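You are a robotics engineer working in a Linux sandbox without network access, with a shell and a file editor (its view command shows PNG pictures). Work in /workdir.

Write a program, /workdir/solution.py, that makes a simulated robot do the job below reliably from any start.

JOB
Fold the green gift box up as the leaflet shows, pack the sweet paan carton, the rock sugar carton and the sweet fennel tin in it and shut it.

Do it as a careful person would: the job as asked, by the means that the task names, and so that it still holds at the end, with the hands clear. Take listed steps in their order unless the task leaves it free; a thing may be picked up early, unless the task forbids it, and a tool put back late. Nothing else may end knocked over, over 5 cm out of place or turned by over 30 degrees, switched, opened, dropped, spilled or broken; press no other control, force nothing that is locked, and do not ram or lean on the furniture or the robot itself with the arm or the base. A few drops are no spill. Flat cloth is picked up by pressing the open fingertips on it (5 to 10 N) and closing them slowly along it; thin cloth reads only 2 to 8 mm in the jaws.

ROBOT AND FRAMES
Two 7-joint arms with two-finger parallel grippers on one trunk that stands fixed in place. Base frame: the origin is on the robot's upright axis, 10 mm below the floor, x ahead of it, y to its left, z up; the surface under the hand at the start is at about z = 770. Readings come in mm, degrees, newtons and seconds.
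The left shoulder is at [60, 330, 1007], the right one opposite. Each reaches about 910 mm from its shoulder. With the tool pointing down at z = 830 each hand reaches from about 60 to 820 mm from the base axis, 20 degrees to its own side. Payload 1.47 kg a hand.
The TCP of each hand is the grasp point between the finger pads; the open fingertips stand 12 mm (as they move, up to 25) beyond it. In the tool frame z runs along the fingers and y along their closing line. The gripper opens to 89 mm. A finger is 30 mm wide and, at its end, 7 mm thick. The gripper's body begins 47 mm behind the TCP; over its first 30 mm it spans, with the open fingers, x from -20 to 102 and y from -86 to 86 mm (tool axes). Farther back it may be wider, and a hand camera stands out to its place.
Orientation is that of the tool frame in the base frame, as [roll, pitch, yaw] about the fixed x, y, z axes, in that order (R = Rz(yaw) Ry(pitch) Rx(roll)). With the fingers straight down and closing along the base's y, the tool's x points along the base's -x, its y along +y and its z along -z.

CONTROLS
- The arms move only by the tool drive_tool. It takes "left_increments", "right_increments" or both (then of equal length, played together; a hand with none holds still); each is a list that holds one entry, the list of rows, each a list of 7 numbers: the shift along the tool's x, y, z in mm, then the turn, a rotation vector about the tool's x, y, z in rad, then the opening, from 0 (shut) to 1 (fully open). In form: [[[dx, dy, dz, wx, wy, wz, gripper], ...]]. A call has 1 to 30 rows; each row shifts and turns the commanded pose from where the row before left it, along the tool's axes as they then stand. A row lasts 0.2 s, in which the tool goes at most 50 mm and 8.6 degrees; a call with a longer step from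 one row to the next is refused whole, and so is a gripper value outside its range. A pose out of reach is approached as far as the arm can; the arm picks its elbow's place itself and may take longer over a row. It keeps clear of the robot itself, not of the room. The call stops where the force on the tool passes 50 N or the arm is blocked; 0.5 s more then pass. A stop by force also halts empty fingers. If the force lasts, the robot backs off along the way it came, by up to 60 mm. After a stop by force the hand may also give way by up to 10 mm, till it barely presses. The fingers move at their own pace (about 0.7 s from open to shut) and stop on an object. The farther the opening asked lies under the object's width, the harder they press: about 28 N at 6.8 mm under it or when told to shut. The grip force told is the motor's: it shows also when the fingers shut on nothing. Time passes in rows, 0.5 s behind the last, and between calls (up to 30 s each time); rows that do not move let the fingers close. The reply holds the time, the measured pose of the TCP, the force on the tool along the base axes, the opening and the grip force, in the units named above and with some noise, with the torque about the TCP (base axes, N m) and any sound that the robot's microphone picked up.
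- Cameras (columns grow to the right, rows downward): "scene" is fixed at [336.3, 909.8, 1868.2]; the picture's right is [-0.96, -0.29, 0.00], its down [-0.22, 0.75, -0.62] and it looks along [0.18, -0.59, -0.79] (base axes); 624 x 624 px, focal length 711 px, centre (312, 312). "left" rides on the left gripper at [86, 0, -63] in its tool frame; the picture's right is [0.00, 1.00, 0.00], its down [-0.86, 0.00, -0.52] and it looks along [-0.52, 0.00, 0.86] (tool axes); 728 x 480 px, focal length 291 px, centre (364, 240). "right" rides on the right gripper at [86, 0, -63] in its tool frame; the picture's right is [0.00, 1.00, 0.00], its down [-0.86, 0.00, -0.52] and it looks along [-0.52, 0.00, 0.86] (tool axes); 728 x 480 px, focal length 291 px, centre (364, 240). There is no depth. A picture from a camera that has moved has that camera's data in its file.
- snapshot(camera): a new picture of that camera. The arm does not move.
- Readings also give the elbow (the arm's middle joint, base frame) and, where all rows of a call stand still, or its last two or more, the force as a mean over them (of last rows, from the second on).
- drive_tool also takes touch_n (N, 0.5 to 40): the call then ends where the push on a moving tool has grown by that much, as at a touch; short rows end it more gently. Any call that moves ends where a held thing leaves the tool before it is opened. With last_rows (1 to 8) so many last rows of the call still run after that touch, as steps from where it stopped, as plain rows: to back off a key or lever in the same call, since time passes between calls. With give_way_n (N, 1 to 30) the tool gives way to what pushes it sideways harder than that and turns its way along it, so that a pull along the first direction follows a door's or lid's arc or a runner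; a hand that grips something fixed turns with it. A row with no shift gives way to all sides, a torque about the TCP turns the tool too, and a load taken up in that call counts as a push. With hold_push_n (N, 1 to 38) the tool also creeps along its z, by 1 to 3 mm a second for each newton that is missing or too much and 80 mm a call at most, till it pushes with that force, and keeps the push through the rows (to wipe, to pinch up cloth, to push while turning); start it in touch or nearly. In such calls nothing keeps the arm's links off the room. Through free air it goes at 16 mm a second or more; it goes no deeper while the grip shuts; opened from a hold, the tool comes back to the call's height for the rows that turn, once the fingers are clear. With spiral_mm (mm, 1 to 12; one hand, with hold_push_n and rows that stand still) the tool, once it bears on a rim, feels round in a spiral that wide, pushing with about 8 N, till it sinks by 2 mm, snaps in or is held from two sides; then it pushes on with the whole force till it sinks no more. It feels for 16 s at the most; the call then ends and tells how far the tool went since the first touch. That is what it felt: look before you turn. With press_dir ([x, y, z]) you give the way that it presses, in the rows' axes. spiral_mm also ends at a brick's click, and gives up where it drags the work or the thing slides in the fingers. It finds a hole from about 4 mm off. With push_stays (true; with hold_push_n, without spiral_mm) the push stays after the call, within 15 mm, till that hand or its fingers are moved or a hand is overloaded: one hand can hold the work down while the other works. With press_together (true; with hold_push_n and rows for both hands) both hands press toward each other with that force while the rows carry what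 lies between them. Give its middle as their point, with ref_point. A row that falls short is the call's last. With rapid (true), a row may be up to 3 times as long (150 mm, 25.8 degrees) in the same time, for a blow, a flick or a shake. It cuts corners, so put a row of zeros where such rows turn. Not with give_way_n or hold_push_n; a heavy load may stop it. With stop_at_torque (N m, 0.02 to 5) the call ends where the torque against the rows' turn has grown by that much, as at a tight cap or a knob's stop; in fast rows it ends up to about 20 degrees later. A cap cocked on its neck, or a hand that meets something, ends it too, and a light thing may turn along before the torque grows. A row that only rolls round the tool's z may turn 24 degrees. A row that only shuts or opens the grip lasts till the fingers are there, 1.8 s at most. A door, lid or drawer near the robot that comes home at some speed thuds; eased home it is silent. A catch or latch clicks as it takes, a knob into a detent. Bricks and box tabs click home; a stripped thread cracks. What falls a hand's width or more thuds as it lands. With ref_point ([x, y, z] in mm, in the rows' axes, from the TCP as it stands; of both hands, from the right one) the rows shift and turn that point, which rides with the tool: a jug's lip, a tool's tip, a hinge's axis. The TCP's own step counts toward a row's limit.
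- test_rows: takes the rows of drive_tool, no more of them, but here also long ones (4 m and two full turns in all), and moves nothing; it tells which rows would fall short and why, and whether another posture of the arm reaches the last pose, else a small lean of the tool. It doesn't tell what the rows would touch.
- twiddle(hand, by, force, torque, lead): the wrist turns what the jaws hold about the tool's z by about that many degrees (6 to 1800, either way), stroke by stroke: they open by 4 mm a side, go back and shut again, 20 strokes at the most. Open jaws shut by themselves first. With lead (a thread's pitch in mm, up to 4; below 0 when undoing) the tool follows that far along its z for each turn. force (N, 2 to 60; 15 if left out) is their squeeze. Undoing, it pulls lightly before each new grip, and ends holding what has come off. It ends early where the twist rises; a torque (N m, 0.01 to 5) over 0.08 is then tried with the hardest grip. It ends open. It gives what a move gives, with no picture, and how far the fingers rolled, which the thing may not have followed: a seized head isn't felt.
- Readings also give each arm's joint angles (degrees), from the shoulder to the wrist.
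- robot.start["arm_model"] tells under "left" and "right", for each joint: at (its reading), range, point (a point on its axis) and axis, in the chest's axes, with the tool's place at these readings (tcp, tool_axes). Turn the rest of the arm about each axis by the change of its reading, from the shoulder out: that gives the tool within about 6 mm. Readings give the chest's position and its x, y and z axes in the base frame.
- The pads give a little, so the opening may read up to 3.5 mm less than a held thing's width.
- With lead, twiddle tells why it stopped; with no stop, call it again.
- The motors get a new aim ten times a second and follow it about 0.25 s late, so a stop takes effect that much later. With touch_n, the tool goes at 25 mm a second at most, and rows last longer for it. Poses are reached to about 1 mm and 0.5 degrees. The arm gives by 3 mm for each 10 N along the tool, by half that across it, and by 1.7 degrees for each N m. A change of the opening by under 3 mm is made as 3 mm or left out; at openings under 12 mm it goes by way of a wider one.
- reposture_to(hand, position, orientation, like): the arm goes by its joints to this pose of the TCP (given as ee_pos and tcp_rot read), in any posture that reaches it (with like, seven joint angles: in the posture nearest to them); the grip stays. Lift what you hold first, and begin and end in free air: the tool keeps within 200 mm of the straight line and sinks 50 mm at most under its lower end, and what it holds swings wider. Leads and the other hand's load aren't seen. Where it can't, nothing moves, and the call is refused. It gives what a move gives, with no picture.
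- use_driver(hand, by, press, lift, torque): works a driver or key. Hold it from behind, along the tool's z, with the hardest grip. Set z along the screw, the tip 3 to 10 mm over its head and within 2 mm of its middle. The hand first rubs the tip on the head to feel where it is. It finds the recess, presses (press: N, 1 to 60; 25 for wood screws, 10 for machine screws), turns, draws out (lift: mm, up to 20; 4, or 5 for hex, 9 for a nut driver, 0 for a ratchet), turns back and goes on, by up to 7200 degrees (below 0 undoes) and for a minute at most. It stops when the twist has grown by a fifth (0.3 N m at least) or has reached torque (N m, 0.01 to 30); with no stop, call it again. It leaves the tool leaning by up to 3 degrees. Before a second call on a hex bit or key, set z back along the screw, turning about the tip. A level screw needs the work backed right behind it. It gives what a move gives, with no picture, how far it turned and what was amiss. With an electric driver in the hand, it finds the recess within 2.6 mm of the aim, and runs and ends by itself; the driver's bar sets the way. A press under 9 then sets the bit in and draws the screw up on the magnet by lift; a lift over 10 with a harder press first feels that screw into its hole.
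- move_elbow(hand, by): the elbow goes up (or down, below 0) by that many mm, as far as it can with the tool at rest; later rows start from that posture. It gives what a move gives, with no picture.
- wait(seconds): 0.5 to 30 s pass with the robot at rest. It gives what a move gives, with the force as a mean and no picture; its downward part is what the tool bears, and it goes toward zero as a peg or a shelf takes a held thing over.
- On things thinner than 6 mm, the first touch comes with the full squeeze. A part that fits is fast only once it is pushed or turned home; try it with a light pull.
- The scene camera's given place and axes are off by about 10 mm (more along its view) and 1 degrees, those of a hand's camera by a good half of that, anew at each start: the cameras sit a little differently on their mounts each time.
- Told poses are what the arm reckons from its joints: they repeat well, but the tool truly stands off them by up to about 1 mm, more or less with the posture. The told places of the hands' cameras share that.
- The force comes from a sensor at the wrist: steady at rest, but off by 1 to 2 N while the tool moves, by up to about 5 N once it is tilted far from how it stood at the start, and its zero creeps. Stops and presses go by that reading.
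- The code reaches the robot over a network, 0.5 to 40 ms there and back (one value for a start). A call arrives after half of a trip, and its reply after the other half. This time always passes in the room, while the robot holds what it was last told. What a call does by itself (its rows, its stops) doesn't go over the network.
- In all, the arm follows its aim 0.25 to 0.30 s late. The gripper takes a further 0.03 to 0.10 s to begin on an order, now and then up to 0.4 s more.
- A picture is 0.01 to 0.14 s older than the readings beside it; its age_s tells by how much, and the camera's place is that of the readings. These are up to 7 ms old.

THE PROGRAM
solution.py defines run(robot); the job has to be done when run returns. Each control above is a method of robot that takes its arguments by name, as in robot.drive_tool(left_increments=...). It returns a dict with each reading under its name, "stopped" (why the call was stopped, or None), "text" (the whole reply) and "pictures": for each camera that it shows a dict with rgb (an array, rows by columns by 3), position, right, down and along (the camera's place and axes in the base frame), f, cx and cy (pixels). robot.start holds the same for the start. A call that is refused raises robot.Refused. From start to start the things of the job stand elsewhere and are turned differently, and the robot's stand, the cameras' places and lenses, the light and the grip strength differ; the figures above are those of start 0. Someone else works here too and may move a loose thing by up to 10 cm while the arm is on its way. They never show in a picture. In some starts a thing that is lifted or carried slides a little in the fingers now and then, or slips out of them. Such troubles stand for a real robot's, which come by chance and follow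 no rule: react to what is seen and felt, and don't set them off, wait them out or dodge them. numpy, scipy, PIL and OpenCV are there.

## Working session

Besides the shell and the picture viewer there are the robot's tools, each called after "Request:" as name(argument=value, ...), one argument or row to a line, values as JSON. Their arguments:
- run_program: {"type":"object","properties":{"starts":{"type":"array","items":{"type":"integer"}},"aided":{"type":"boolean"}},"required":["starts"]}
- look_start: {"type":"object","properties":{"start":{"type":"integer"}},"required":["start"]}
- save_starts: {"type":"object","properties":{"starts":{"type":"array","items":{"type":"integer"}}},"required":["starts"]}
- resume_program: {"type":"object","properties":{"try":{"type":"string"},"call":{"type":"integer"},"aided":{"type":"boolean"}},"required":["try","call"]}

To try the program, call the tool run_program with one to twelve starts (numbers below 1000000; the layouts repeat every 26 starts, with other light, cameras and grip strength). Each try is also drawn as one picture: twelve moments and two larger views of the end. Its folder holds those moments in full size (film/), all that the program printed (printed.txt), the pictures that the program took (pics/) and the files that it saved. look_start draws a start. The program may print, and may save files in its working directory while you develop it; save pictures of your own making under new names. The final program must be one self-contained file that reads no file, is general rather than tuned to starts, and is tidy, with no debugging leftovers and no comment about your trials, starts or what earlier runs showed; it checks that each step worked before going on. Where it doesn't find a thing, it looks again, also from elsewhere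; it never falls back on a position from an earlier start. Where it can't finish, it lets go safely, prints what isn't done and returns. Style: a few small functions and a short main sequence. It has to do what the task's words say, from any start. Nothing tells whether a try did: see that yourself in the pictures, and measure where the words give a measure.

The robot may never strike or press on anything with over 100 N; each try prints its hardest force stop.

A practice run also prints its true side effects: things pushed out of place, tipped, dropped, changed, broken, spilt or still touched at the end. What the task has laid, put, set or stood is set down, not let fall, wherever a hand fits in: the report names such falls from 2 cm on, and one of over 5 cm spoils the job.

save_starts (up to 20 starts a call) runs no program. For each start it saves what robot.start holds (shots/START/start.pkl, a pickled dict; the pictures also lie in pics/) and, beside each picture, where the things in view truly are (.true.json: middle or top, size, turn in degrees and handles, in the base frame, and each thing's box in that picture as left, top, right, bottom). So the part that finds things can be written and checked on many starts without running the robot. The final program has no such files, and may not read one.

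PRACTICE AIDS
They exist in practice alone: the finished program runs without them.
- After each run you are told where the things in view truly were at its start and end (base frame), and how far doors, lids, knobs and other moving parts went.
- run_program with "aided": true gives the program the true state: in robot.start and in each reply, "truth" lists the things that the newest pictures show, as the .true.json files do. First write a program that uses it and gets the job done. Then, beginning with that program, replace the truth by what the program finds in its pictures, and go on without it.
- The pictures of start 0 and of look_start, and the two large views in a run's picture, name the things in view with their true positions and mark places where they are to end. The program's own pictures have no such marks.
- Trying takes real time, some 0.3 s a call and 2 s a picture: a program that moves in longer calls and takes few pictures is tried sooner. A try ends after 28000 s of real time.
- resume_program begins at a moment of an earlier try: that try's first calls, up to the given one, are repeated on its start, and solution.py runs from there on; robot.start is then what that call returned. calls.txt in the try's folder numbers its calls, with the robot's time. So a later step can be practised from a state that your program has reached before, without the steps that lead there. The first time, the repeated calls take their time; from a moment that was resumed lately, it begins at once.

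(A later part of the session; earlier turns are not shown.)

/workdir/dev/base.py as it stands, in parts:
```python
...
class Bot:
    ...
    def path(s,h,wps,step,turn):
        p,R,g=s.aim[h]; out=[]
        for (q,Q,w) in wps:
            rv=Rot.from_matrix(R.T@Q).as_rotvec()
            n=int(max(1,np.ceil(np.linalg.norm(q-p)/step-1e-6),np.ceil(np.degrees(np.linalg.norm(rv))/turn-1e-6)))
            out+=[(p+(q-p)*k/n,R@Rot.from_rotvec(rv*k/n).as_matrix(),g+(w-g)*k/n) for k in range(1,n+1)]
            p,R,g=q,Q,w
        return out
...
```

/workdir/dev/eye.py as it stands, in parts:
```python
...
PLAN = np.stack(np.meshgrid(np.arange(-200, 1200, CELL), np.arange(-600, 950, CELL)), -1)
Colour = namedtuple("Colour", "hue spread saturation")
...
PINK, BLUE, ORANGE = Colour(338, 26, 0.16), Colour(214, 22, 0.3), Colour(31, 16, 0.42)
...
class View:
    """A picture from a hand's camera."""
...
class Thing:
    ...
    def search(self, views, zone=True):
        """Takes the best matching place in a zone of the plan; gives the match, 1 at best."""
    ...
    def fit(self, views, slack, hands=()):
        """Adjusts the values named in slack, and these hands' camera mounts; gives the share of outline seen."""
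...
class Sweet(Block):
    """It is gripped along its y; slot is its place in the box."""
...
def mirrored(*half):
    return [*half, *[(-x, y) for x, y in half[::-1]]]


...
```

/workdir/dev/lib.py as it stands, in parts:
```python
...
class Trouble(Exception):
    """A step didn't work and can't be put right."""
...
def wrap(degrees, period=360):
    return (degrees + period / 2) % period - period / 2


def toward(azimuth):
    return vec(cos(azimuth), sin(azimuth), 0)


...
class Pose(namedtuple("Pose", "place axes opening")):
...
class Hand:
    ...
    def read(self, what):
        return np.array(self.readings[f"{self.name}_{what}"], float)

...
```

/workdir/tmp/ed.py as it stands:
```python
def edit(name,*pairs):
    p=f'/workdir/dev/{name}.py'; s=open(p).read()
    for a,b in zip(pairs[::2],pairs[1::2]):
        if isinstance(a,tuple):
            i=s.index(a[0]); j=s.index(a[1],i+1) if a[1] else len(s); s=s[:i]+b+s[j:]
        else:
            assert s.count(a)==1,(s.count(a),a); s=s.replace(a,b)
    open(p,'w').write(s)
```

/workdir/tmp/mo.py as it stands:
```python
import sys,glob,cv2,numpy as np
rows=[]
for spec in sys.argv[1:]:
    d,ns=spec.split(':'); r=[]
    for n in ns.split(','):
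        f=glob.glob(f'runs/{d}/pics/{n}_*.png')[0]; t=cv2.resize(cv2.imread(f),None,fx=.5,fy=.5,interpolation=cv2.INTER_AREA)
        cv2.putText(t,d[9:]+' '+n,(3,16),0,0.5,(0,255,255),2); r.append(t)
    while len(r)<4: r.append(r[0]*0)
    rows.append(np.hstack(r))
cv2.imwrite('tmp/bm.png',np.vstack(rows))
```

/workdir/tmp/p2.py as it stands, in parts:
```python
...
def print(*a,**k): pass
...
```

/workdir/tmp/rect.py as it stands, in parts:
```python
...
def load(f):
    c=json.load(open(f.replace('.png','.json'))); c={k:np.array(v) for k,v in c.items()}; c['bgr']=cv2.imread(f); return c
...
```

View /workdir/tmp/bm.png

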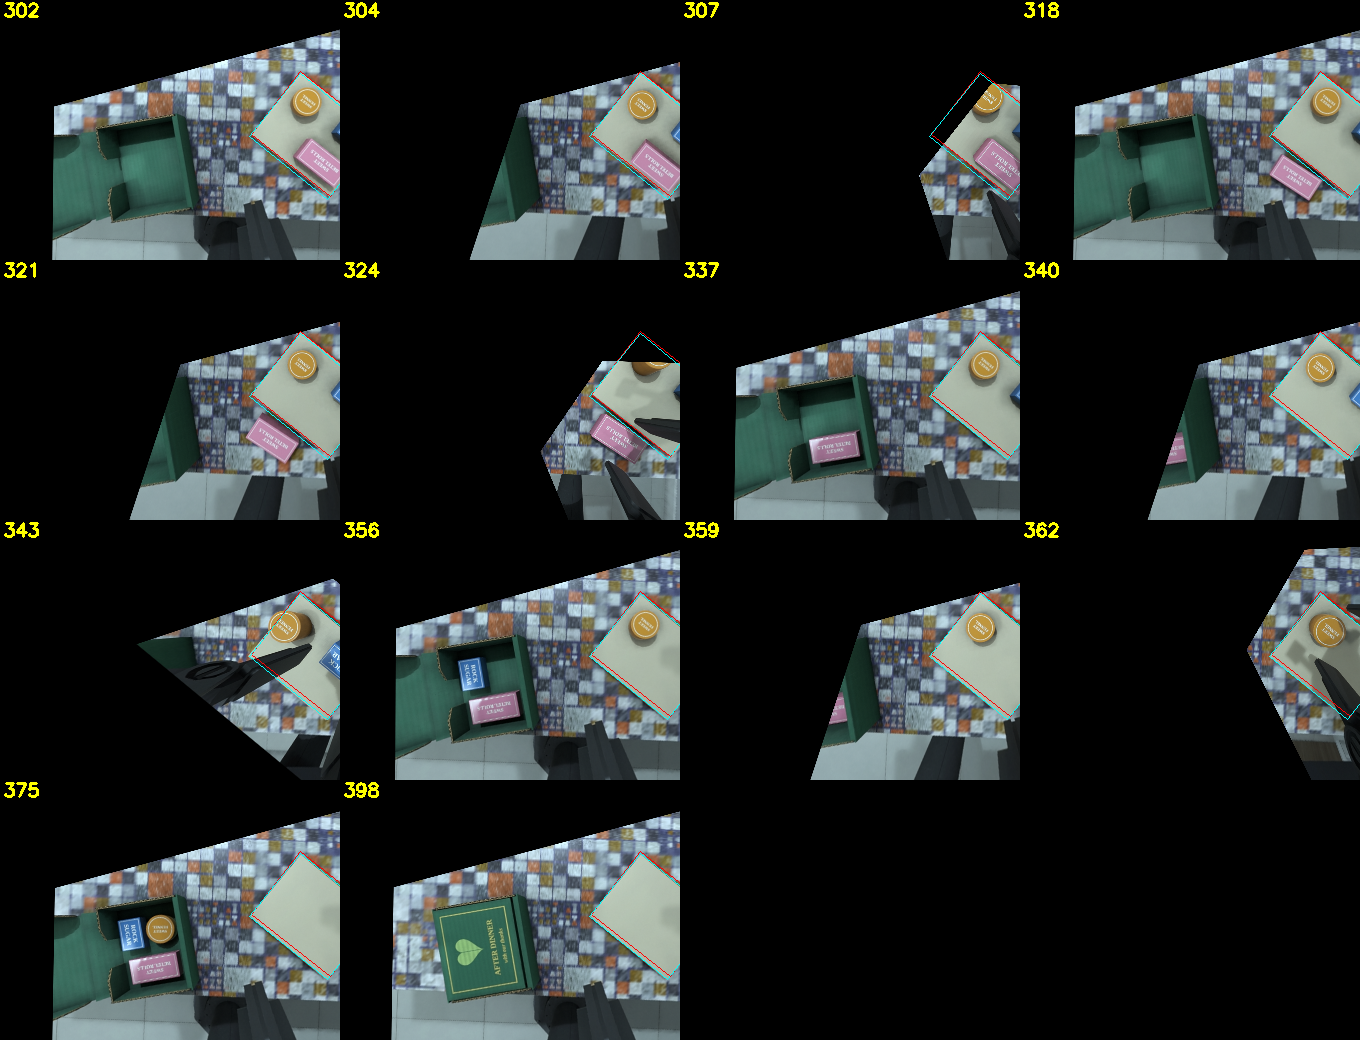

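```bash
cd /workdir; python3 tmp/mo.py 064_start186:339,342,356,359 064_start192:388,390,392,395; cmp solution.py keep/063/solution.py && cat > solution.py <<'E'
def run(robot):
    s = robot.start
    print(s.get("stopped"), s.get("left_ft_force"), s.get("right_ft_force"), s.get("left_ee_pos"), s.get("right_ee_pos"))
E
```

```text
(no output)
```

View /workdir/tmp/bm.png

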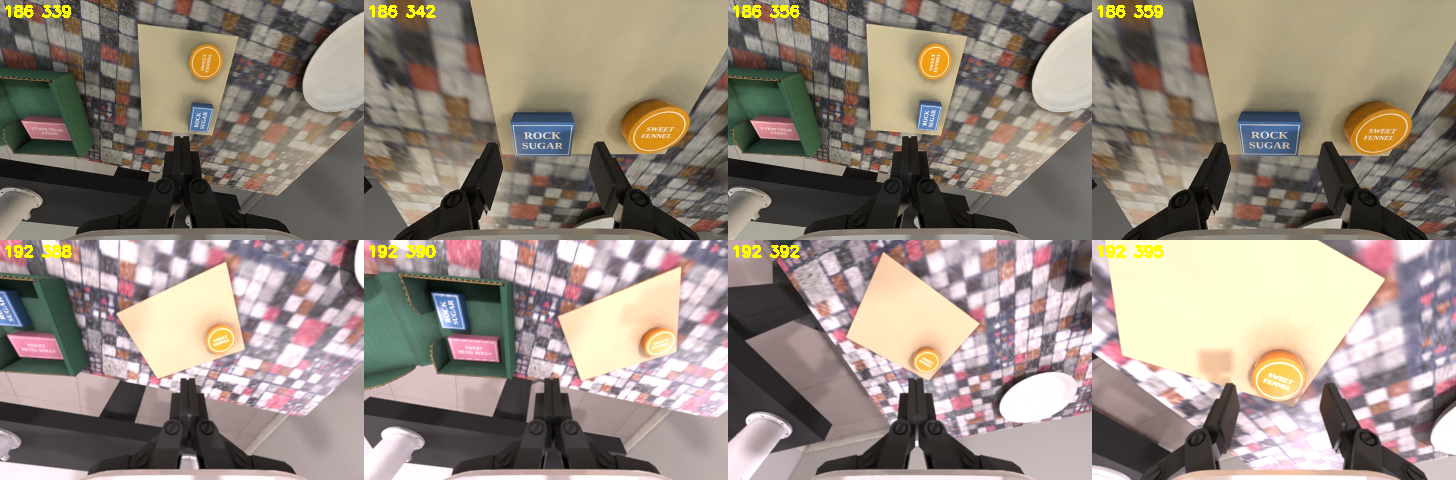

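Request:
resume_program(
  try="064_start191",
  call=218,
)

```text
start 191: the program ran to its end; ended at 418 s after 0 calls; force stops 1, the hardest at 50 N; side effects: giftbox lid is still touched; giftbox right dust is still touched; picture: runs/065_start191/film.png
truly, at the start (base frame, mm): green gift box middle [563.0, 159.0, 759.0], turned -2.0 degrees; sweet paan carton middle [508.0, -202.0, 776.0], turned 73.0 degrees; green gift box inside top [563.0, 161.0, 761.0], turned -2.0 degrees; rock sugar carton middle [582.0, -240.0, 776.0], turned 73.0 degrees; sweet fennel tin middle [604.0, -134.0, 776.0], turned 73.0 degrees; sweets board middle [556.0, -180.0, 762.0], turned 73.0 degrees; green gift box left side middle [457.0, 163.0, 759.0], turned to -0.0 degrees (shut 90.0, open 0.0); green gift box left front ear middle [453.0, 66.0, 759.0], turned to -0.0 degrees (shut 90.0, open 0.0); green gift box left back ear middle [461.0, 259.0, 759.0], turned to 0.0 degrees (shut 90.0, open 0.0); green gift box front wall middle [559.0, 63.0, 759.0], turned to -0.0 degrees (shut 90.0, open 0.0); green gift box back wall middle [567.0, 255.0, 759.0], turned to -0.0 degrees (shut 90.0, open 0.0); green gift box wall top middle [558.0, 35.0, 759.0], turned to -0.0 degrees (shut 90.0, open 0.0); green gift box left lid wing middle [475.0, 353.0, 759.0], turned to 0.0 degrees (shut 90.0, open 0.0); green gift box inner wall middle [557.0, 7.0, 759.0], turned to 0.0 degrees (shut 90.0, open 0.0); green gift box lid middle [571.0, 346.0, 759.0], turned to 0.0 degrees (shut 90.0, open 0.0); green gift box right side middle [669.0, 155.0, 759.0], turned to -0.0 degrees (shut 90.0, open 0.0)
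truly, at the end (base frame, mm): green gift box middle [670.0, 178.0, 807.0], turned 55.0 degrees; sweet paan carton middle [508.0, -202.0, 776.0], turned 73.0 degrees; green gift box inside top [668.0, 180.0, 807.0], turned 55.0 degrees; rock sugar carton middle [582.0, -240.0, 776.0], turned 73.0 degrees; sweet fennel tin middle [604.0, -134.0, 776.0], turned 73.0 degrees; green gift box right lid wing middle [584.0, 355.0, 759.0], turned to 0.1 degrees (shut 90.0, open 0.0); green gift box lid middle [532.0, 275.0, 759.0], turned to 0.0 degrees (shut 90.0, open 0.0); green gift box left lid wing middle [474.0, 199.0, 759.0], turned to 0.3 degrees (shut 90.0, open 0.0); green gift box back wall middle [606.0, 223.0, 759.0], turned to 42.1 degrees (shut 90.0, open 0.0); green gift box left back ear middle [584.0, 172.0, 780.0], turned to 90.6 degrees (shut 90.0, open 0.0); green gift box lid flap middle [461.0, 325.0, 759.0], turned to 0.0 degrees (shut 90.0, open 0.0); green gift box right back ear middle [646.0, 261.0, 779.0], turned to 88.8 degrees (shut 90.0, open 0.0); green gift box left side middle [609.0, 121.0, 825.0], turned to 89.4 degrees (shut 90.0, open 0.0); green gift box right side middle [703.0, 255.0, 825.0], turned to 89.9 degrees (shut 90.0, open 0.0); green gift box wall top middle [684.0, 168.0, 890.0], turned to 85.2 degrees (shut 90.0, open 0.0); green gift box inner wall middle [695.0, 161.0, 869.0], turned to 93.9 degrees (shut 90.0, open 0.0)
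truly, parts that move: green gift box left side turns from 90 (shut) to 0 (open) degrees: -0 at the start, -0 to 148.3 on the way, 89.4 at the end; green gift box left front ear turns from 90 (shut) to 0 (open) degrees: -0 at the start, -33.9 to 167.4 on the way, 89.6 at the end; green gift box left back ear turns from 90 (shut) to 0 (open) degrees: 0 at the start, -33.8 to 166.8 on the way, 90.6 at the end; green gift box front wall turns from 90 (shut) to 0 (open) degrees: -0 at the start, -0 to 90.6 on the way, 89.4 at the end; green gift box back wall turns from 90 (shut) to 0 (open) degrees: -0 at the start, -0.3 to 89.2 on the way, 42.1 at the end; green gift box wall top turns from 90 (shut) to 0 (open) degrees: -0 at the start, -0 to 91.1 on the way, 85.2 at the end; green gift box left lid wing turns from 90 (shut) to 0 (open) degrees: 0 at the start, 0 to 0.3 on the way, 0.3 at the end; green gift box inner wall turns from 90 (shut) to 0 (open) degrees: 0 at the start, 0 to 122.1 on the way, 93.9 at the end
None [5.1, 7.2, 1.6] [4.6, -4.7, 23.5] [589.6, 383.7, 782.2] [520.6, 238.1, 783.2]
```

Request:
resume_program(
  try="064_start191",
  call=169,
)

```text
start 191: the program ran to its end; ended at 320 s after 0 calls; force stops 1, the hardest at 50 N; side effects: giftbox roll is still touched; picture: runs/066_start191/film.png
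truly, at the start (base frame, mm): green gift box middle [563.0, 159.0, 759.0], turned -2.0 degrees; sweet paan carton middle [508.0, -202.0, 776.0], turned 73.0 degrees; green gift box inside top [563.0, 161.0, 761.0], turned -2.0 degrees; rock sugar carton middle [582.0, -240.0, 776.0], turned 73.0 degrees; sweet fennel tin middle [604.0, -134.0, 776.0], turned 73.0 degrees; sweets board middle [556.0, -180.0, 762.0], turned 73.0 degrees; green gift box left side middle [457.0, 163.0, 759.0], turned to -0.0 degrees (shut 90.0, open 0.0); green gift box left front ear middle [453.0, 66.0, 759.0], turned to -0.0 degrees (shut 90.0, open 0.0); green gift box left back ear middle [461.0, 259.0, 759.0], turned to 0.0 degrees (shut 90.0, open 0.0); green gift box front wall middle [559.0, 63.0, 759.0], turned to -0.0 degrees (shut 90.0, open 0.0); green gift box back wall middle [567.0, 255.0, 759.0], turned to -0.0 degrees (shut 90.0, open 0.0); green gift box wall top middle [558.0, 35.0, 759.0], turned to -0.0 degrees (shut 90.0, open 0.0); green gift box left lid wing middle [475.0, 353.0, 759.0], turned to 0.0 degrees (shut 90.0, open 0.0); green gift box inner wall middle [557.0, 7.0, 759.0], turned to 0.0 degrees (shut 90.0, open 0.0); green gift box lid middle [571.0, 346.0, 759.0], turned to 0.0 degrees (shut 90.0, open 0.0); green gift box right side middle [669.0, 155.0, 759.0], turned to -0.0 degrees (shut 90.0, open 0.0)
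truly, at the end (base frame, mm): green gift box middle [485.0, 161.0, 759.0], turned 124.0 degrees; sweet paan carton middle [508.0, -202.0, 776.0], turned 73.0 degrees; green gift box inside top [484.0, 161.0, 761.0], turned 124.0 degrees; rock sugar carton middle [582.0, -240.0, 776.0], turned 73.0 degrees; sweet fennel tin middle [604.0, -134.0, 776.0], turned 73.0 degrees; green gift box wall top middle [541.0, 200.0, 808.0], turned to 90.9 degrees (shut 90.0, open 0.0); green gift box inner wall middle [539.0, 198.0, 784.0], turned to 89.6 degrees (shut 90.0, open 0.0); green gift box front wall middle [544.0, 202.0, 784.0], turned to 90.5 degrees (shut 90.0, open 0.0); green gift box left front ear middle [571.0, 156.0, 784.0], turned to 90.0 degrees (shut 90.0, open 0.0); green gift box right front ear middle [512.0, 243.0, 784.0], turned to 90.0 degrees (shut 90.0, open 0.0); green gift box left side middle [532.0, 94.0, 784.0], turned to 89.4 degrees (shut 90.0, open 0.0); green gift box right side middle [439.0, 229.0, 784.0], turned to 89.4 degrees (shut 90.0, open 0.0); green gift box left back ear middle [460.0, 79.0, 784.0], turned to 91.9 degrees (shut 90.0, open 0.0); green gift box right back ear middle [399.0, 168.0, 784.0], turned to 90.0 degrees (shut 90.0, open 0.0); green gift box back wall middle [406.0, 107.0, 759.0], turned to 0.1 degrees (shut 90.0, open 0.0); sweets board middle [556.0, -180.0, 762.0], turned 73.0 degrees
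truly, parts that move: green gift box left side turns from 90 (shut) to 0 (open) degrees: -0 at the start, -0 to 148.3 on the way, 89.4 at the end; green gift box left front ear turns from 90 (shut) to 0 (open) degrees: -0 at the start, -33.9 to 167.4 on the way, 90 at the end; green gift box left back ear turns from 90 (shut) to 0 (open) degrees: 0 at the start, -33.8 to 166.8 on the way, 91.9 at the end; green gift box front wall turns from 90 (shut) to 0 (open) degrees: -0 at the start, -0 to 90.6 on the way, 90.5 at the end; green gift box back wall turns from 90 (shut) to 0 (open) degrees: -0 at the start, -0.3 to 0.1 on the way, 0.1 at the end; green gift box wall top turns from 90 (shut) to 0 (open) degrees: -0 at the start, -0 to 91.1 on the way, 90.9 at the end; green gift box left lid wing turns from 90 (shut) to 0 (open) degrees: 0 at the start, 0 to 0 on the way, 0 at the end; green gift box inner wall turns from 90 (shut) to 0 (open) degrees: 0 at the start, 0 to 122.1 on the way, 89.6 at the end
None [-3.9, 7.1, 37.0] [0.1, 0.0, 0.6] [542.1, 195.1, 833.1] [481.2, -127.3, 990.4]
```

```bash
cd /workdir; cp keep/063/solution.py solution.py; cat > tmp/v8.py <<'E'
"""sweet finding scores in the first search picture of each final run, for several saturation limits"""
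import sys,glob,json,os,types,re
exec(open(os.environ.get('SOL','keep/063/solution.py')).read())
from PIL import Image
def pic(f):
    p=json.load(open(f[:-4]+'.json')); p['rgb']=np.array(Image.open(f).convert('RGB')); return p
import pickle
L=pickle.load(open('tmp/lay.pkl','rb'))
def searches(d):
    fs=sorted(glob.glob(d+'/pics/*_right.png')); lefts={int(os.path.basename(f)[:3]) for f in glob.glob(d+'/pics/*_left.png')}
    h=types.SimpleNamespace(white=None,mount=np.zeros(6),pose=Pose(0,0,0),name='right'); View(h,pic(fs[1]))
    for f in fs:
        n=int(os.path.basename(f)[:3])
        if n>290 and n-1 not in lefts and n-2 not in lefts:
            p=pic(f)
            if p['position'][2]>980: yield n,View(h,p)
if __name__=='__main__':
  for d in sorted(sum((glob.glob(f'runs/{a}*') for a in sys.argv[1:]),[])):
    s=int(d.split('start')[1]); bd=L[s%26][1]; o=f'{s} '
    for n,v in list(searches(d))[-3 if s==192 else -1:]:
        o+=f' {n}:'
        for sat in (0.32,0.42,0.52,0.62):
            t=Sweet('t',Colour(31,16,sat),[27*toward(a)[:2] for a in range(0,360,18)],(0,0)); t.state['z']=bd['z']+8
            m=t.search([v],np.linalg.norm(PLAN-[bd['x'],bd['y']],axis=2)<150); sh=t.fit([v],{'x':15,'y':15,'yaw':8})
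            o+=f' {m+sh:.2f}'
    print(o,flush=True)
E
time python3 tmp/v8.py 062 063 064
```

```text
108  353: 1.95 1.93 1.91 1.89
111  351: 1.88 1.89 1.90 1.83
112  340: 1.91 1.91 1.89 1.50
116  370: 1.79 1.71 1.51 0.59
119  405: 1.55 1.91 1.93 1.94
120  359: 1.85 1.91 1.89 1.62
123  342: 1.94 1.94 1.91 1.85
127  361: 1.96 1.96 1.94 1.85
130  360: 1.72 1.89 1.95 1.84
131  379: 1.72 1.71 1.70 1.68
157  374: 1.85 1.90 1.74 1.26
158  377: 1.73 1.89 1.93 1.75
159  358: 1.86 1.92 1.94 1.83
161  369: 1.86 1.84 1.59 0.83
167  357: 1.89 1.90 1.90 1.84
169  364: 1.87 1.83 1.76 1.57
170  367: 1.78 1.87 1.87 1.90
172  355: 1.81 1.81 1.82 1.82
176  358: 1.95 1.95 1.60 0.74
179  379: 1.80 1.92 1.96 1.97
182  344: 1.84 1.91 1.94 1.94
186  375: 1.91 1.85 1.81 1.71
188  359: 1.90 1.92 1.89 1.65
189  345: 1.89 1.91 1.91 1.76
190  346: 1.90 1.94 1.77 1.15
191  366: 1.54 1.82 1.86 1.91
192  388: 1.63 1.43 1.08 0.17 390: 0.88 0.52 0.13 0.13 392: 1.59 1.51 1.06 0.66
194  370: 1.51 1.81 1.93 1.93
real	0m21.630s
user	0m21.018s
sys	0m0.397s
```

```bash
cd /workdir; sed -n 64,69p runs/064_start191/calls.txt; cat > solution.py <<'E'
def run(robot):
    s = robot.start
    print(s.get("stopped"), s.get("left_ft_force"), s.get("right_ft_force"), s.get("left_ee_pos"), s.get("right_ee_pos"))
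E
grep -h "!!" runs/0{56,61}_*/log.txt | grep -v "heard: click" | sed 's/[0-9.-]\+//g' | cut -c1-90 | sort | uniq -c; grep -ho "inside [0-9.]* \[[^]]*\] *== shut" runs/0{56,61}_*/log.txt | sed 's/  */ /g; s/inside//; s/== shut//' | tr '\n' ';'
```

```text
64 117.9 s drive_tool
65 122.0 s drive_tool
66 124.1 s drive_tool
67 127.8 s drive_tool
68 130.2 s drive_tool
69 132.1 s drive_tool
      1    !! ['stopped in row  (left hand): the force on the tool passed its limit at  N (the rea
     13    !! ['stopped in row  (left hand): the held thing left the tool; the commanded pose is n
      1    !! ['stopped in row  (right hand): the arm was blocked (hand on something outside); the
      3    !! ['stopped in row  (right hand): the held thing left the tool; the commanded pose is 
 0.98 [1. 2.5] ; 1.00 [2.5 5. ] ; 0.99 [6.2 0.4] ; 0.99 [5. 1.4] ; 0.98 [3. 4.8] ; 0.99 [3.4 3.7] ; 0.99 [2.1 4.4] ; 0.99 [0.7 1.4] ; 0.99 [0.2 2.6] ; 1.00 [0.7 0.9] ; 0.98 [1.1 4.3] ; 0.99 [1.3 2.8] ; 0.97 [0.9 2.1] ; 0.99 [1.8 2.2] ; 0.99 [3.7 4.2] ; 0.99 [1.8 3.7] ; 0.98 [1. 3.7] ; 0.99 [2.4 3.4] ;
```

Request:
resume_program(
  try="064_start191",
  call=67,
)

```text
start 191: the program ran to its end; ended at 128 s after 0 calls; force stops 0; side effects: giftbox is still touched; giftbox right back ear is still touched; picture: runs/067_start191/film.png
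truly, at the start (base frame, mm): green gift box middle [563.0, 159.0, 759.0], turned -2.0 degrees; sweet paan carton middle [508.0, -202.0, 776.0], turned 73.0 degrees; green gift box inside top [563.0, 161.0, 761.0], turned -2.0 degrees; rock sugar carton middle [582.0, -240.0, 776.0], turned 73.0 degrees; sweet fennel tin middle [604.0, -134.0, 776.0], turned 73.0 degrees; sweets board middle [556.0, -180.0, 762.0], turned 73.0 degrees; green gift box left side middle [457.0, 163.0, 759.0], turned to -0.0 degrees (shut 90.0, open 0.0); green gift box left front ear middle [453.0, 66.0, 759.0], turned to -0.0 degrees (shut 90.0, open 0.0); green gift box left back ear middle [461.0, 259.0, 759.0], turned to 0.0 degrees (shut 90.0, open 0.0); green gift box front wall middle [559.0, 63.0, 759.0], turned to -0.0 degrees (shut 90.0, open 0.0); green gift box back wall middle [567.0, 255.0, 759.0], turned to -0.0 degrees (shut 90.0, open 0.0); green gift box wall top middle [558.0, 35.0, 759.0], turned to -0.0 degrees (shut 90.0, open 0.0); green gift box left lid wing middle [475.0, 353.0, 759.0], turned to 0.0 degrees (shut 90.0, open 0.0); green gift box inner wall middle [557.0, 7.0, 759.0], turned to 0.0 degrees (shut 90.0, open 0.0); green gift box lid middle [571.0, 346.0, 759.0], turned to 0.0 degrees (shut 90.0, open 0.0); green gift box right side middle [669.0, 155.0, 759.0], turned to -0.0 degrees (shut 90.0, open 0.0)
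truly, at the end (base frame, mm): green gift box middle [500.0, 179.0, 759.0], turned 46.0 degrees; sweet paan carton middle [508.0, -202.0, 776.0], turned 73.0 degrees; green gift box inside top [499.0, 180.0, 761.0], turned 46.0 degrees; rock sugar carton middle [582.0, -240.0, 776.0], turned 73.0 degrees; sweet fennel tin middle [604.0, -134.0, 776.0], turned 73.0 degrees; green gift box right back ear middle [490.0, 268.0, 786.0], turned to 87.7 degrees (shut 90.0, open 0.0); green gift box left side middle [426.0, 103.0, 759.0], turned to 0.0 degrees (shut 90.0, open 0.0); green gift box back wall middle [431.0, 246.0, 759.0], turned to 0.0 degrees (shut 90.0, open 0.0); green gift box right side middle [559.0, 239.0, 784.0], turned to 83.8 degrees (shut 90.0, open 0.0); green gift box left front ear middle [496.0, 35.0, 759.0], turned to 0.0 degrees (shut 90.0, open 0.0); green gift box front wall middle [569.0, 112.0, 759.0], turned to 0.0 degrees (shut 90.0, open 0.0); green gift box left back ear middle [358.0, 170.0, 759.0], turned to 0.0 degrees (shut 90.0, open 0.0); green gift box right lid wing middle [431.0, 380.0, 759.0], turned to 0.0 degrees (shut 90.0, open 0.0); green gift box lid middle [366.0, 310.0, 759.0], turned to -0.0 degrees (shut 90.0, open 0.0); green gift box wall top middle [589.0, 93.0, 759.0], turned to -0.0 degrees (shut 90.0, open 0.0); green gift box inner wall middle [609.0, 73.0, 759.0], turned to -0.0 degrees (shut 90.0, open 0.0)
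truly, parts that move: green gift box left side turns from 90 (shut) to 0 (open) degrees: -0 at the start, -0 to -0 on the way, 0 at the end; green gift box left front ear turns from 90 (shut) to 0 (open) degrees: -0 at the start, -0 to -0 on the way, 0 at the end; green gift box left back ear turns from 90 (shut) to 0 (open) degrees: 0 at the start, 0 to 0 on the way, 0 at the end; green gift box front wall turns from 90 (shut) to 0 (open) degrees: -0 at the start, -0 to -0 on the way, 0 at the end; green gift box back wall turns from 90 (shut) to 0 (open) degrees: -0 at the start, -0 to -0 on the way, 0 at the end; green gift box wall top turns from 90 (shut) to 0 (open) degrees: -0 at the start, -0 to -0 on the way, -0 at the end; green gift box left lid wing turns from 90 (shut) to 0 (open) degrees: 0 at the start, 0 to 0 on the way, 0 at the end; green gift box inner wall turns from 90 (shut) to 0 (open) degrees: 0 at the start, 0 to 0 on the way, -0 at the end
None [-0.2, 1.7, 0.4] [-3.1, -3.6, 23.9] [481.7, 283.2, 800.6] [463.0, 135.1, 782.9]
```

```bash
cd /workdir; python3 - <<'E'
for s in (191,182,186,188,189,190,192,194):
    L=[l.split() for l in open(f'runs/064_start{s}/calls.txt')]; t=0; o=[]; 
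    for l in L:
        if l[3]=='snapshot':
            if o and o[-1][0]!='\n': o.append(f'\n[{l[0]}]')
        else: o.append(('R' if l[3][0]=='r' else '')+f'{10*(float(l[1])-t):.0f}')
        t=float(l[1])
    x=[k for k in ' '.join(o).split('\n') if len(k)>70]
    print(s,x[2])
E
grep -h -B2 "passed its limit\|was blocked" runs/0{56,61}_*/log.txt | sed 's/  */ /g' | cut -c1-260
```

```text
191 [132] 33 9 9 13 41 9 9 15 9 9 31 23 28 13 45 49 27 9 13 15 17 17 11 11 11 11 11 11 13 13 11 27 39 11 7 17 31 20 19 15 
182 [111] 34 9 7 14 35 10 15 15 9 32 31 27 14 45 49 35 13 15 15 17 21 13 10 7 11 23 17 11 12 14 18 10 26 39 7 8 7 13 32 19 19 16 
186 [123] 33 9 8 11 37 9 7 15 10 31 23 27 14 45 50 27 16 13 14 17 15 13 9 11 14 20 11 11 13 15 11 27 39 7 8 7 13 31 19 20 16 
188 [110] 34 10 7 12 40 9 10 16 9 32 24 27 14 46 49 28 20 14 13 18 16 13 12 12 11 12 12 14 13 11 28 40 9 8 20 31 20 20 16 
189 [112] 33 10 7 14 35 10 7 16 9 32 23 27 14 45 50 27 18 13 14 17 20 19 9 23 14 13 10 11 13 14 9 26 39 10 7 16 31 20 19 16 
190 [110] 34 10 7 8 12 36 9 8 16 9 32 24 28 13 46 50 44 12 19 14 18 13 20 11 12 16 18 11 12 14 16 9 26 40 10 7 8 16 32 19 20 16 
192 [137] 33 10 9 7 12 44 11 7 16 9 10 31 24 27 14 45 55 27 19 13 12 13 14 17 14 11 9 10 7 10 11 12 11 14 13 9 30 39 10 7 17 32 19 20 15 
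194 [133] 33 9 10 11 37 10 8 7 15 32 23 28 13 45 50 33 18 13 14 17 11 14 9 8 20 14 13 9 12 13 14 9 25 40 7 8 15 31 20 21 15 R17 11 
70s edge l[443.7 282.1 769.5] F[-8.2 9.6 11.6] 
74s pried l[451.7 271.9 799.2] F[-5.4 7.7 2.6] Lside:40
 !! ['stopped in row 13 (left hand): the force on the tool passed its limit at 50 N (the readings are from after the stop); the commanded pose is now the measured one'] 78.8 [-1.1, 2.2, -0.6] [0.9, -1.0, 2.8]
--
 !! ['stopped in row 3 (left hand): the held thing left the tool; the commanded pose is now the measured one'] 322.9 [-0.8, -0.1, 0.8] [-0.4, 0.3, 1.3]
 !! ['heard: click, click', 'stopped in row 3 (left hand): the held thing left the tool; the commanded pose is now the measured one']
 !! ['stopped in row 4 (right hand): the arm was blocked (hand on something outside); the commanded pose is now the measured one'] 330.6 [-1.2, 0.9, 0.9] [-1.0, 0.6, 2.6]
```

Request:
resume_program(
  try="064_start191",
  call=151,
)

```text
start 191: the program ran to its end; ended at 293 s after 0 calls; force stops 1, the hardest at 50 N; side effects: giftbox is still touched; giftbox front is still touched; giftbox inner is still touched; picture: runs/068_start191/film.png
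truly, at the start (base frame, mm): green gift box middle [563.0, 159.0, 759.0], turned -2.0 degrees; sweet paan carton middle [508.0, -202.0, 776.0], turned 73.0 degrees; green gift box inside top [563.0, 161.0, 761.0], turned -2.0 degrees; rock sugar carton middle [582.0, -240.0, 776.0], turned 73.0 degrees; sweet fennel tin middle [604.0, -134.0, 776.0], turned 73.0 degrees; sweets board middle [556.0, -180.0, 762.0], turned 73.0 degrees; green gift box left side middle [457.0, 163.0, 759.0], turned to -0.0 degrees (shut 90.0, open 0.0); green gift box left front ear middle [453.0, 66.0, 759.0], turned to -0.0 degrees (shut 90.0, open 0.0); green gift box left back ear middle [461.0, 259.0, 759.0], turned to 0.0 degrees (shut 90.0, open 0.0); green gift box front wall middle [559.0, 63.0, 759.0], turned to -0.0 degrees (shut 90.0, open 0.0); green gift box back wall middle [567.0, 255.0, 759.0], turned to -0.0 degrees (shut 90.0, open 0.0); green gift box wall top middle [558.0, 35.0, 759.0], turned to -0.0 degrees (shut 90.0, open 0.0); green gift box left lid wing middle [475.0, 353.0, 759.0], turned to 0.0 degrees (shut 90.0, open 0.0); green gift box inner wall middle [557.0, 7.0, 759.0], turned to 0.0 degrees (shut 90.0, open 0.0); green gift box lid middle [571.0, 346.0, 759.0], turned to 0.0 degrees (shut 90.0, open 0.0); green gift box right side middle [669.0, 155.0, 759.0], turned to -0.0 degrees (shut 90.0, open 0.0)
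truly, at the end (base frame, mm): green gift box middle [487.0, 161.0, 759.0], turned 125.0 degrees; green gift box inside top [485.0, 160.0, 761.0], turned 125.0 degrees; rock sugar carton middle [582.0, -240.0, 776.0], turned 73.0 degrees; sweet fennel tin middle [604.0, -134.0, 776.0], turned 73.0 degrees; green gift box inner wall middle [535.0, 194.0, 790.0], turned to 114.8 degrees (shut 90.0, open 0.0); green gift box wall top middle [544.0, 200.0, 811.0], turned to 46.0 degrees (shut 90.0, open 0.0); green gift box front wall middle [546.0, 202.0, 784.0], turned to 89.5 degrees (shut 90.0, open 0.0); green gift box right front ear middle [512.0, 244.0, 785.0], turned to 89.6 degrees (shut 90.0, open 0.0); green gift box left back ear middle [463.0, 77.0, 785.0], turned to 91.9 degrees (shut 90.0, open 0.0); green gift box back wall middle [407.0, 106.0, 759.0], turned to 0.1 degrees (shut 90.0, open 0.0); green gift box left side middle [534.0, 92.0, 784.0], turned to 86.6 degrees (shut 90.0, open 0.0); green gift box left front ear middle [573.0, 155.0, 785.0], turned to 89.6 degrees (shut 90.0, open 0.0); green gift box right back ear middle [399.0, 168.0, 785.0], turned to 90.0 degrees (shut 90.0, open 0.0); green gift box right side middle [440.0, 229.0, 784.0], turned to 86.6 degrees (shut 90.0, open 0.0); green gift box lid middle [332.0, 55.0, 759.0], turned to -0.2 degrees (shut 90.0, open 0.0); green gift box left lid wing middle [384.0, -26.0, 759.0], turned to 0.1 degrees (shut 90.0, open 0.0)
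truly, parts that move: green gift box left side turns from 90 (shut) to 0 (open) degrees: -0 at the start, -0 to 148.3 on the way, 86.6 at the end; green gift box left front ear turns from 90 (shut) to 0 (open) degrees: -0 at the start, -33.9 to 167.4 on the way, 89.6 at the end; green gift box left back ear turns from 90 (shut) to 0 (open) degrees: 0 at the start, -33.8 to 166.8 on the way, 91.9 at the end; green gift box front wall turns from 90 (shut) to 0 (open) degrees: -0 at the start, -0 to 89.5 on the way, 89.5 at the end; green gift box back wall turns from 90 (shut) to 0 (open) degrees: -0 at the start, -0.1 to 0.1 on the way, 0.1 at the end; green gift box wall top turns from 90 (shut) to 0 (open) degrees: -0 at the start, -0 to 46 on the way, 46 at the end; green gift box left lid wing turns from 90 (shut) to 0 (open) degrees: 0 at the start, 0 to 0.1 on the way, 0.1 at the end; green gift box inner wall turns from 90 (shut) to 0 (open) degrees: 0 at the start, 0 to 114.8 on the way, 114.8 at the end
stopped in row 1 (right hand): the force on the tool passed its limit at 50 N (the readings are from after the stop); the commanded pose is now the measured one [2.0, 2.0, -0.1] [-1.1, -1.0, 3.4] [525.5, 215.3, 800.0] [471.2, 136.9, 786.2]
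```

```bash
cd /workdir; cp keep/063/solution.py solution.py; grep -h "s rolled\|s deep" runs/0{56,61}_*/log.txt | sed 's/  */ /g; s/\[ /[/g' | sed -E 's/^ *[0-9]+s //; s/l\[[^]]*\] //; s/ r\[[^]]*\] F\[[^]]*\]//; s/[LR][A-Za-z]+:[-0-9]+ ?//g; s/\[[0-9]+, [^]]*\] y[-0-9]+ t[0-9]+ ?//' | paste - - | cut -c1-150; grep -l "was blocked" runs/0{56,61}_*/log.txt
```

```text
rolled F[-9.6 -0.3 24. ] w35.6 Fwall:89 in:109 top:21	deep F[-7.4 -4.6 11.4] w33.5 Fwall:90 in:114 top:50
rolled F[-7.7 0.1 22.9] w34.9 Fwall:89 in:108 top:22	deep F[-5.1 -4.6 7.1] w32.0 Fwall:90 in:114 top:51
rolled F[-3.8 -1.4 12.2] w34.0 Fwall:90 in:115 top:22	deep F[-1.7 -2.7 2.8] w30.8 in:117 top:41
rolled F[-5.3 -0.7 15.5] w34.7 Fwall:89 in:112 top:23	deep F[-2.9 -2.9 5.4] w30.4 in:114 top:44
rolled F[-7.3 -0.4 20.2] w34.7 Fwall:89 in:109 top:21	deep F[-4.7 -4. 7.3] w30.8 in:113 top:42
rolled F[-7.1 -0.8 23.9] w35.0 Fwall:89 in:108 top:21	deep F[-8.9 -4.4 14.1] w32.3 Fwall:90 in:114 top:51
rolled F[-7.9 -0.7 18.3] w35.6 Fwall:89 in:110 top:23	deep F[-0.6 -0.7 1.4] w30.0 in:113 top:44
rolled F[-7.7 1.1 23.8] w34.8 Fwall:89 in:107 top:21	deep F[-10.9 -6.7 20.6] w34.1 in:114 top:45
rolled F[-11.3 -1.1 23.3] w36.0 Fwall:89 in:107 top:20	deep F[-12.6 -7. 19.8] w35.6 in:114 top:42
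rolled F[-10.2 -0.3 23. ] w35.5 Fwall:89 in:106 top:20	deep F[-14.2 -7.1 20.8] w34.7 in:112 top:42
rolled F[-8.9 0. 20.9] w35.3 Fwall:89 in:101 top:25	deep F[-13.2 -5.4 20.7] w36.0 in:112 top:39
rolled F[-0.6 -2. 4.2] w34.0 Fwall:87 in:54 top:84	deep F[-1.2 -1.9 3.1] w31.3 Fwall:89 in:60 top:97
rolled F[-1.2 -1.1 3.4] w33.6 Fwall:88 in:61 top:82	deep F[-2.1 -1. 1.8] w31.2 Fwall:89 in:67 top:94
rolled F[-7.7 1.6 24.9] w35.1 Fwall:89 in:106 top:25	deep F[-0.5 0.3 1.5] w29.6 in:112 top:43
rolled F[-4.4 -1.3 20.5] w34.7 Fwall:89 in:106 top:21	deep F[1.4 -1.3 1.2] w30.4 in:113 top:41
rolled F[-6.7 -1.4 19.2] w35.4 Fwall:89 in:108 top:23	deep F[-1.8 -0.8 1.5] w30.9 in:112 lid:-1 top:43
rolled F[-7.1 0.2 21.3] w35.1 Fwall:89 in:108 top:23	deep F[-0.9 -1. 1.7] w29.9 in:112 top:44
rolled F[-2.9 -0.8 12.6] w33.9 Fwall:90 in:117 top:21	deep F[-2.2 -0.6 4. ] w30.9 in:119 top:38
rolled F[-2.9 -0.4 13.6] w33.9 Fwall:86 in:82 top:55	deep F[-1.2 -1.1 0.9] w31.7 Fwall:88 in:75 top:84
runs/061_start75/log.txt
```

```bash
cd /workdir; cat > tmp/v9.py <<'E'
__name__='x'; exec(open('tmp/v8.py').read())
from multiprocessing import Pool
pic0=pic
def sweets(): return [Sweet("p", PINK, mirrored((45, -23), (45, 23)), 0), Sweet("s", BLUE, mirrored((21, -29), (21, 29)), 0), Sweet("t", ORANGE, [27 * toward(a)[:2] for a in range(0, 360, 18)], 0)]
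def score(t,v,zone,z,k):
    c=t.colour; t.colour=c._replace(saturation=c.saturation*k); t.state['z']=z
    m=t.search([v],zone); sh=t.fit([v],{'x':15,'y':15,'yaw':8}); t.colour=c; return m+sh
K=(1,.75,1.3)
out=[];fp=[]
for d in sorted(sum((glob.glob(f'runs/{a}*') for a in ('062','063','064')),[])):
    s=int(d.split('start')[1]); bd=L[s%26][1]; r=np.linalg.norm(PLAN-[bd['x'],bd['y']],axis=2); row_=[]
    for g in (1,1.35,0.55):
        def pic(f):
            p=pic0(f); p['rgb']=np.clip(p['rgb']*float(g),0,255); return p
        n,v=next(searches(d))
        row_.append([[score(t,v,r<150,bd['z']+8,k) for k in K] for t in sweets()])
        if g==1: fp.append([[score(t,v,(r>140)&(r<400),bd['z']+8,k) for k in K] for t in sweets()])
    out.append(row_)
a=np.array(out); np.set_printoptions(precision=2,suppress=True,linewidth=150)
for i,g in enumerate((1,1.35,.55)):
    for j in range(3): print(g,'pst'[j],'default',np.sort(a[:,i,j,0])[:5],'best of 3',np.sort(a[:,i,j].max(1))[:5])
print('false',np.array(fp).max(0))
E
time python3 tmp/v9.py
```

```text
1 p default [1.5  1.58 1.74 1.75 1.77] best of 3 [1.67 1.7  1.74 1.76 1.77]
1 s default [1.1  1.58 1.63 1.66 1.66] best of 3 [1.21 1.72 1.72 1.73 1.74]
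1 t default [1.53 1.73 1.76 1.81 1.81] best of 3 [1.63 1.75 1.8  1.83 1.86]
1.35 p default [0.18 0.18 0.35 0.63 1.25] best of 3 [0.18 0.18 0.4  1.07 1.64]
1.35 s default [0.82 1.31 1.51 1.56 1.6 ] best of 3 [0.89 1.7  1.71 1.73 1.73]
1.35 t default [0.16 0.16 0.17 0.17 0.37] best of 3 [0.16 0.16 0.17 0.17 0.45]
0.55 p default [1.5  1.58 1.74 1.75 1.77] best of 3 [1.67 1.7  1.74 1.76 1.77]
0.55 s default [1.1  1.58 1.63 1.66 1.66] best of 3 [1.21 1.72 1.72 1.73 1.74]
0.55 t default [1.53 1.73 1.76 1.81 1.81] best of 3 [1.63 1.75 1.8  1.83 1.86]
false [[0.93 1.01 0.93]
 [0.21 0.99 0.19]
 [1.28 1.33 1.14]]
real	2m4.608s
user	2m2.794s
sys	0m0.681s
```

```bash
cd /workdir; python3 - <<'E'
import glob,cv2,numpy as np
for cam in ('right','left'):
    D={}
    for f in glob.glob(f'runs/0*/pics/000_{cam}.png')+glob.glob(f'shots/*/**/*{cam}.png',recursive=True):
        s=int(f.split('/')[1].split('start')[-1])
        if s in D and 'shots' not in f: continue
        im=cv2.imread(f)[:300]; D[s]=(round(float(im.mean())),round(float((im[...,2]>250).mean()),2))
    v=sorted(D.items(),key=lambda e:-e[1][0]); print(cam,len(v),v[:8],'median',v[len(v)//2],'low',v[-3:])
E
```

```text
right 91 [(53, (163, 0.07)), (16, (158, 0.02)), (41, (156, 0.06)), (192, (146, 0.06)), (30, (144, 0.03)), (66, (144, 0.04)), (4, (143, 0.01)), (5, (141, 0.01))] median (182, (115, 0.0)) low [(72, (89, 0.0)), (45, (88, 0.0)), (167, (86, 0.0))]
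left 91 [(20, (151, 0.01)), (41, (150, 0.02)), (48, (146, 0.05)), (62, (143, 0.05)), (16, (135, 0.0)), (30, (134, 0.0)), (119, (134, 0.0)), (1, (133, 0.01))] median (36, (113, 0.0)) low [(13, (88, 0.0)), (43, (87, 0.0)), (38, (81, 0.0))]
```

```bash
cd /workdir/tmp; python3 - <<'E'
from ed import edit
edit('eye','''        self.hsv = cv2.cvtColor(rgb / hand.white, cv2.COLOR_RGB2HSV)
''','''        self.hsv = cv2.cvtColor(rgb / hand.white, cv2.COLOR_RGB2HSV)
        self.burnt = rgb[..., 0] > 0.97    # overexposed reds drift in hue
''','''        return (abs(wrap(hue - colour.hue)) < colour.spread) & (saturation > colour.saturation) & (value > 0.06)
''','''        spread = colour.spread + 16 * self.burnt
        return (abs(wrap(hue - colour.hue)) < spread) & (saturation > colour.saturation) & (value > 0.06)
''')
E
cd ..; ./mk final; cp solution.py tmp/cand.py; cp keep/063/solution.py solution.py; sed -i 's/(1,1.35,0.55)/(1,1.15,1.35)/; s/(1,1.35,.55)/(1,1.15,1.35)/' tmp/v9.py; (python3 tmp/v9.py > tmp/o_old.txt &  SOL=tmp/cand.py python3 tmp/v9.py > tmp/o_new.txt; wait); grep "^1.15" tmp/o_old.txt; echo; cat tmp/o_new.txt
```

```text
1.15 p default [0.18 1.54 1.73 1.75 1.77] best of 3 [0.18 1.68 1.73 1.76 1.77]
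1.15 s default [1.02 1.58 1.63 1.63 1.66] best of 3 [1.11 1.72 1.72 1.73 1.74]
1.15 t default [0.16 0.17 0.23 1.64 1.73] best of 3 [0.16 0.17 0.45 1.64 1.75]

1 p default [1.66 1.67 1.74 1.75 1.77] best of 3 [1.7  1.74 1.76 1.77 1.78]
1 s default [1.1  1.58 1.63 1.66 1.66] best of 3 [1.21 1.72 1.72 1.73 1.74]
1 t default [1.61 1.73 1.76 1.81 1.81] best of 3 [1.75 1.8  1.83 1.84 1.86]
1.15 p default [0.67 1.71 1.73 1.75 1.77] best of 3 [0.73 1.73 1.74 1.76 1.77]
1.15 s default [1.02 1.58 1.63 1.63 1.66] best of 3 [1.11 1.72 1.72 1.73 1.74]
1.15 t default [1.57 1.73 1.75 1.81 1.81] best of 3 [1.75 1.78 1.83 1.86 1.87]
1.35 p default [0.18 0.68 1.31 1.56 1.62] best of 3 [0.18 1.05 1.64 1.75 1.76]
1.35 s default [0.82 1.31 1.51 1.56 1.6 ] best of 3 [0.89 1.7  1.71 1.73 1.73]
1.35 t default [0.96 1.63 1.72 1.73 1.81] best of 3 [1.62 1.73 1.78 1.82 1.86]
false [[0.93 1.01 0.93]
 [0.21 0.99 0.19]
 [1.28 1.33 1.14]]
```

```bash
cd /workdir/tmp; python3 - <<'E'
from ed import edit
edit('job','''        if not outside:
            return
''','''        if not astray + outside:
            return
''','''    raise Trouble("the sweets can't be put in")
''','''    if outside:
        raise Trouble("the sweets can't be put in")
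''')
E
cd ..; cat dev/dbg.py | head -50; sed -n 30,50p dev/main.py; ls -d runs/061_*
```

```text
np.set_printoptions(precision=1, suppress=True, linewidth=200)
import pickle
SEEN={}
import builtins
def print(*a,**k):
    with open('log.txt','a') as f: builtins.print(*a,**k,file=f)
    if a and str(a[0]).startswith(('Stopped','The gift','Trying')): builtins.print(*a)
def remarks(r):
    extra=[l for l in r['text'].split('\n') if l and not l.startswith(('time_s','left_','right_','chest','left joints','right joints','stops so far')) and 'changed by as much' not in l]
    if extra: print('   !!',extra,*([] if 'heard' in extra[0] else [r['time_s'],r['left_ft_force'],r['right_ft_force']]))
def tr(r,full=False):
    out=[]
    for t in r.get('truth',[]):
        if 'gift box' in t['name'] and 'inside' not in t['name']:
            n=t['name'].replace('green gift box','').strip() or 'BOX'
            n=n.replace('left ','L').replace('right ','R').replace('front ','F').replace('back ','B').replace('lid w','w').replace('lid f','f').replace('inner wall','in').replace('wall top','top')
            v=f"{n}:{round(t['now'])}" if 'now' in t else f"{[int(x) for x in t['centre']]} y{t['yaw']:.0f} t{t.get('tilt')}"
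            if full or SEEN.get(n,n+':0')!=v: out.append(v)
            SEEN[n]=v
    return ' '.join(sorted(out))
def log(tag,*hands,full=False):
    r=hands[0].readings
    print(f"{r['time_s']:.0f}s",tag,*[f"{h.name[0]}{h.tips} F{h.force}"+(f" w{h.pose.opening}" if h.pose.opening else '') for h in hands],tr(r,full))
def thing(r,n): return next((t for t in r.get('truth',[]) if t['name']==n),None)
def setup(robot):
    readings=dict(robot.start)
    for k,v in pickle.loads(bytes.fromhex(ARMS)).items(): readings.setdefault(k,v)
    hands=[Hand(robot,n,readings) for n in ('left','right')]
    hands[0].mate,hands[1].mate=hands[::-1]
    for h in hands:
        if np.linalg.norm(h.force)>2: h.aim=h.aim.moved(-h.give(h.force))
    tr(readings)
    return hands
KEPT=[]
def keep(view,picture):
    view.no=len(KEPT); KEPT.append(dict(hand=view.hand.name,position=picture['position'],opening=view.hand.pose.opening))
def report(th,views,share,slack=()):
    r=views[0].hand.readings; t=thing(r,'green gift box' if th.name=='gift box' else th.name)
    e=f"err{th.centre[:2]-t['centre'][:2]} {wrap(th.yaw-t['yaw'],180):.1f}" if t else ''
    so=[int(th.sticks_out(v)) for v in views] if th.name=='gift box' else ''
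    print(f"{r['time_s']:.0f}s SEE",th.name[:10],f"{share:.2f}",so,th.centre,f"{th.yaw:.1f}",e,*[''.join(w[0] for w in k.split('_'))+str(round(th.state[k])) for k in slack if 'ear' not in k],'|',tr(r))
    if hasattr(views[0].hand.robot,'snapshot'):
        with open('looks.pkl','ab') as f: pickle.dump((th.name,dict(th.state),getattr(th,'on_its_back',0),[(KEPT[v.no],v.hand.mount) for v in views],r.get('truth'),r['time_s']),f)
def save(bench,tag):
    b=bench; t=b.left.readings['time_s']; print(f'== {tag} {t}')
    with open('states.pkl','ab') as f: pickle.dump((tag,t,dict(b.box.state),0,dict(b.board.state),[dict(i.state) for i in b.sweets],b.edge,[h.mount for h in b.hands],[h.white for h in b.hands]),f)
def restore(bench,data):
    b=bench; tag,t,b.box.state,onback,b.board.state,it,b.edge,(b.left.mount,b.right.mount),*w=pickle.loads(bytes.fromhex(data))
    b.box.state={k.replace(' ','_'):v for k,v in b.box.state.items()}; b.box.state.setdefault('lies_on','back' if onback else 'base')
            print(f"Trying again: {trouble}.")


def run(robot):
    bench, to_do = Bench(robot), list(STEPS)
    try:
        if RESUME: restore(bench, RESUME[1]); del to_do[:RESUME[0]]; globals().update(find_things=id, calibrate=id)  #D
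        find_things(bench)
        calibrate(bench)
        while to_do:
            save(bench, to_do[0].__name__)  #D
            attempt(bench, to_do[0])
            del to_do[0]
        print("The gift box is folded, packed and shut.")
    except (Trouble, robot.Refused) as trouble:
        print(f"Stopped: {trouble}. Not done:", ", ".join(step.__name__.replace("_", " ") for step in to_do))
runs/061_start54
runs/061_start58
runs/061_start62
runs/061_start63
runs/061_start65
runs/061_start66
runs/061_start70
runs/061_start72
runs/061_start75
runs/061_start83
```

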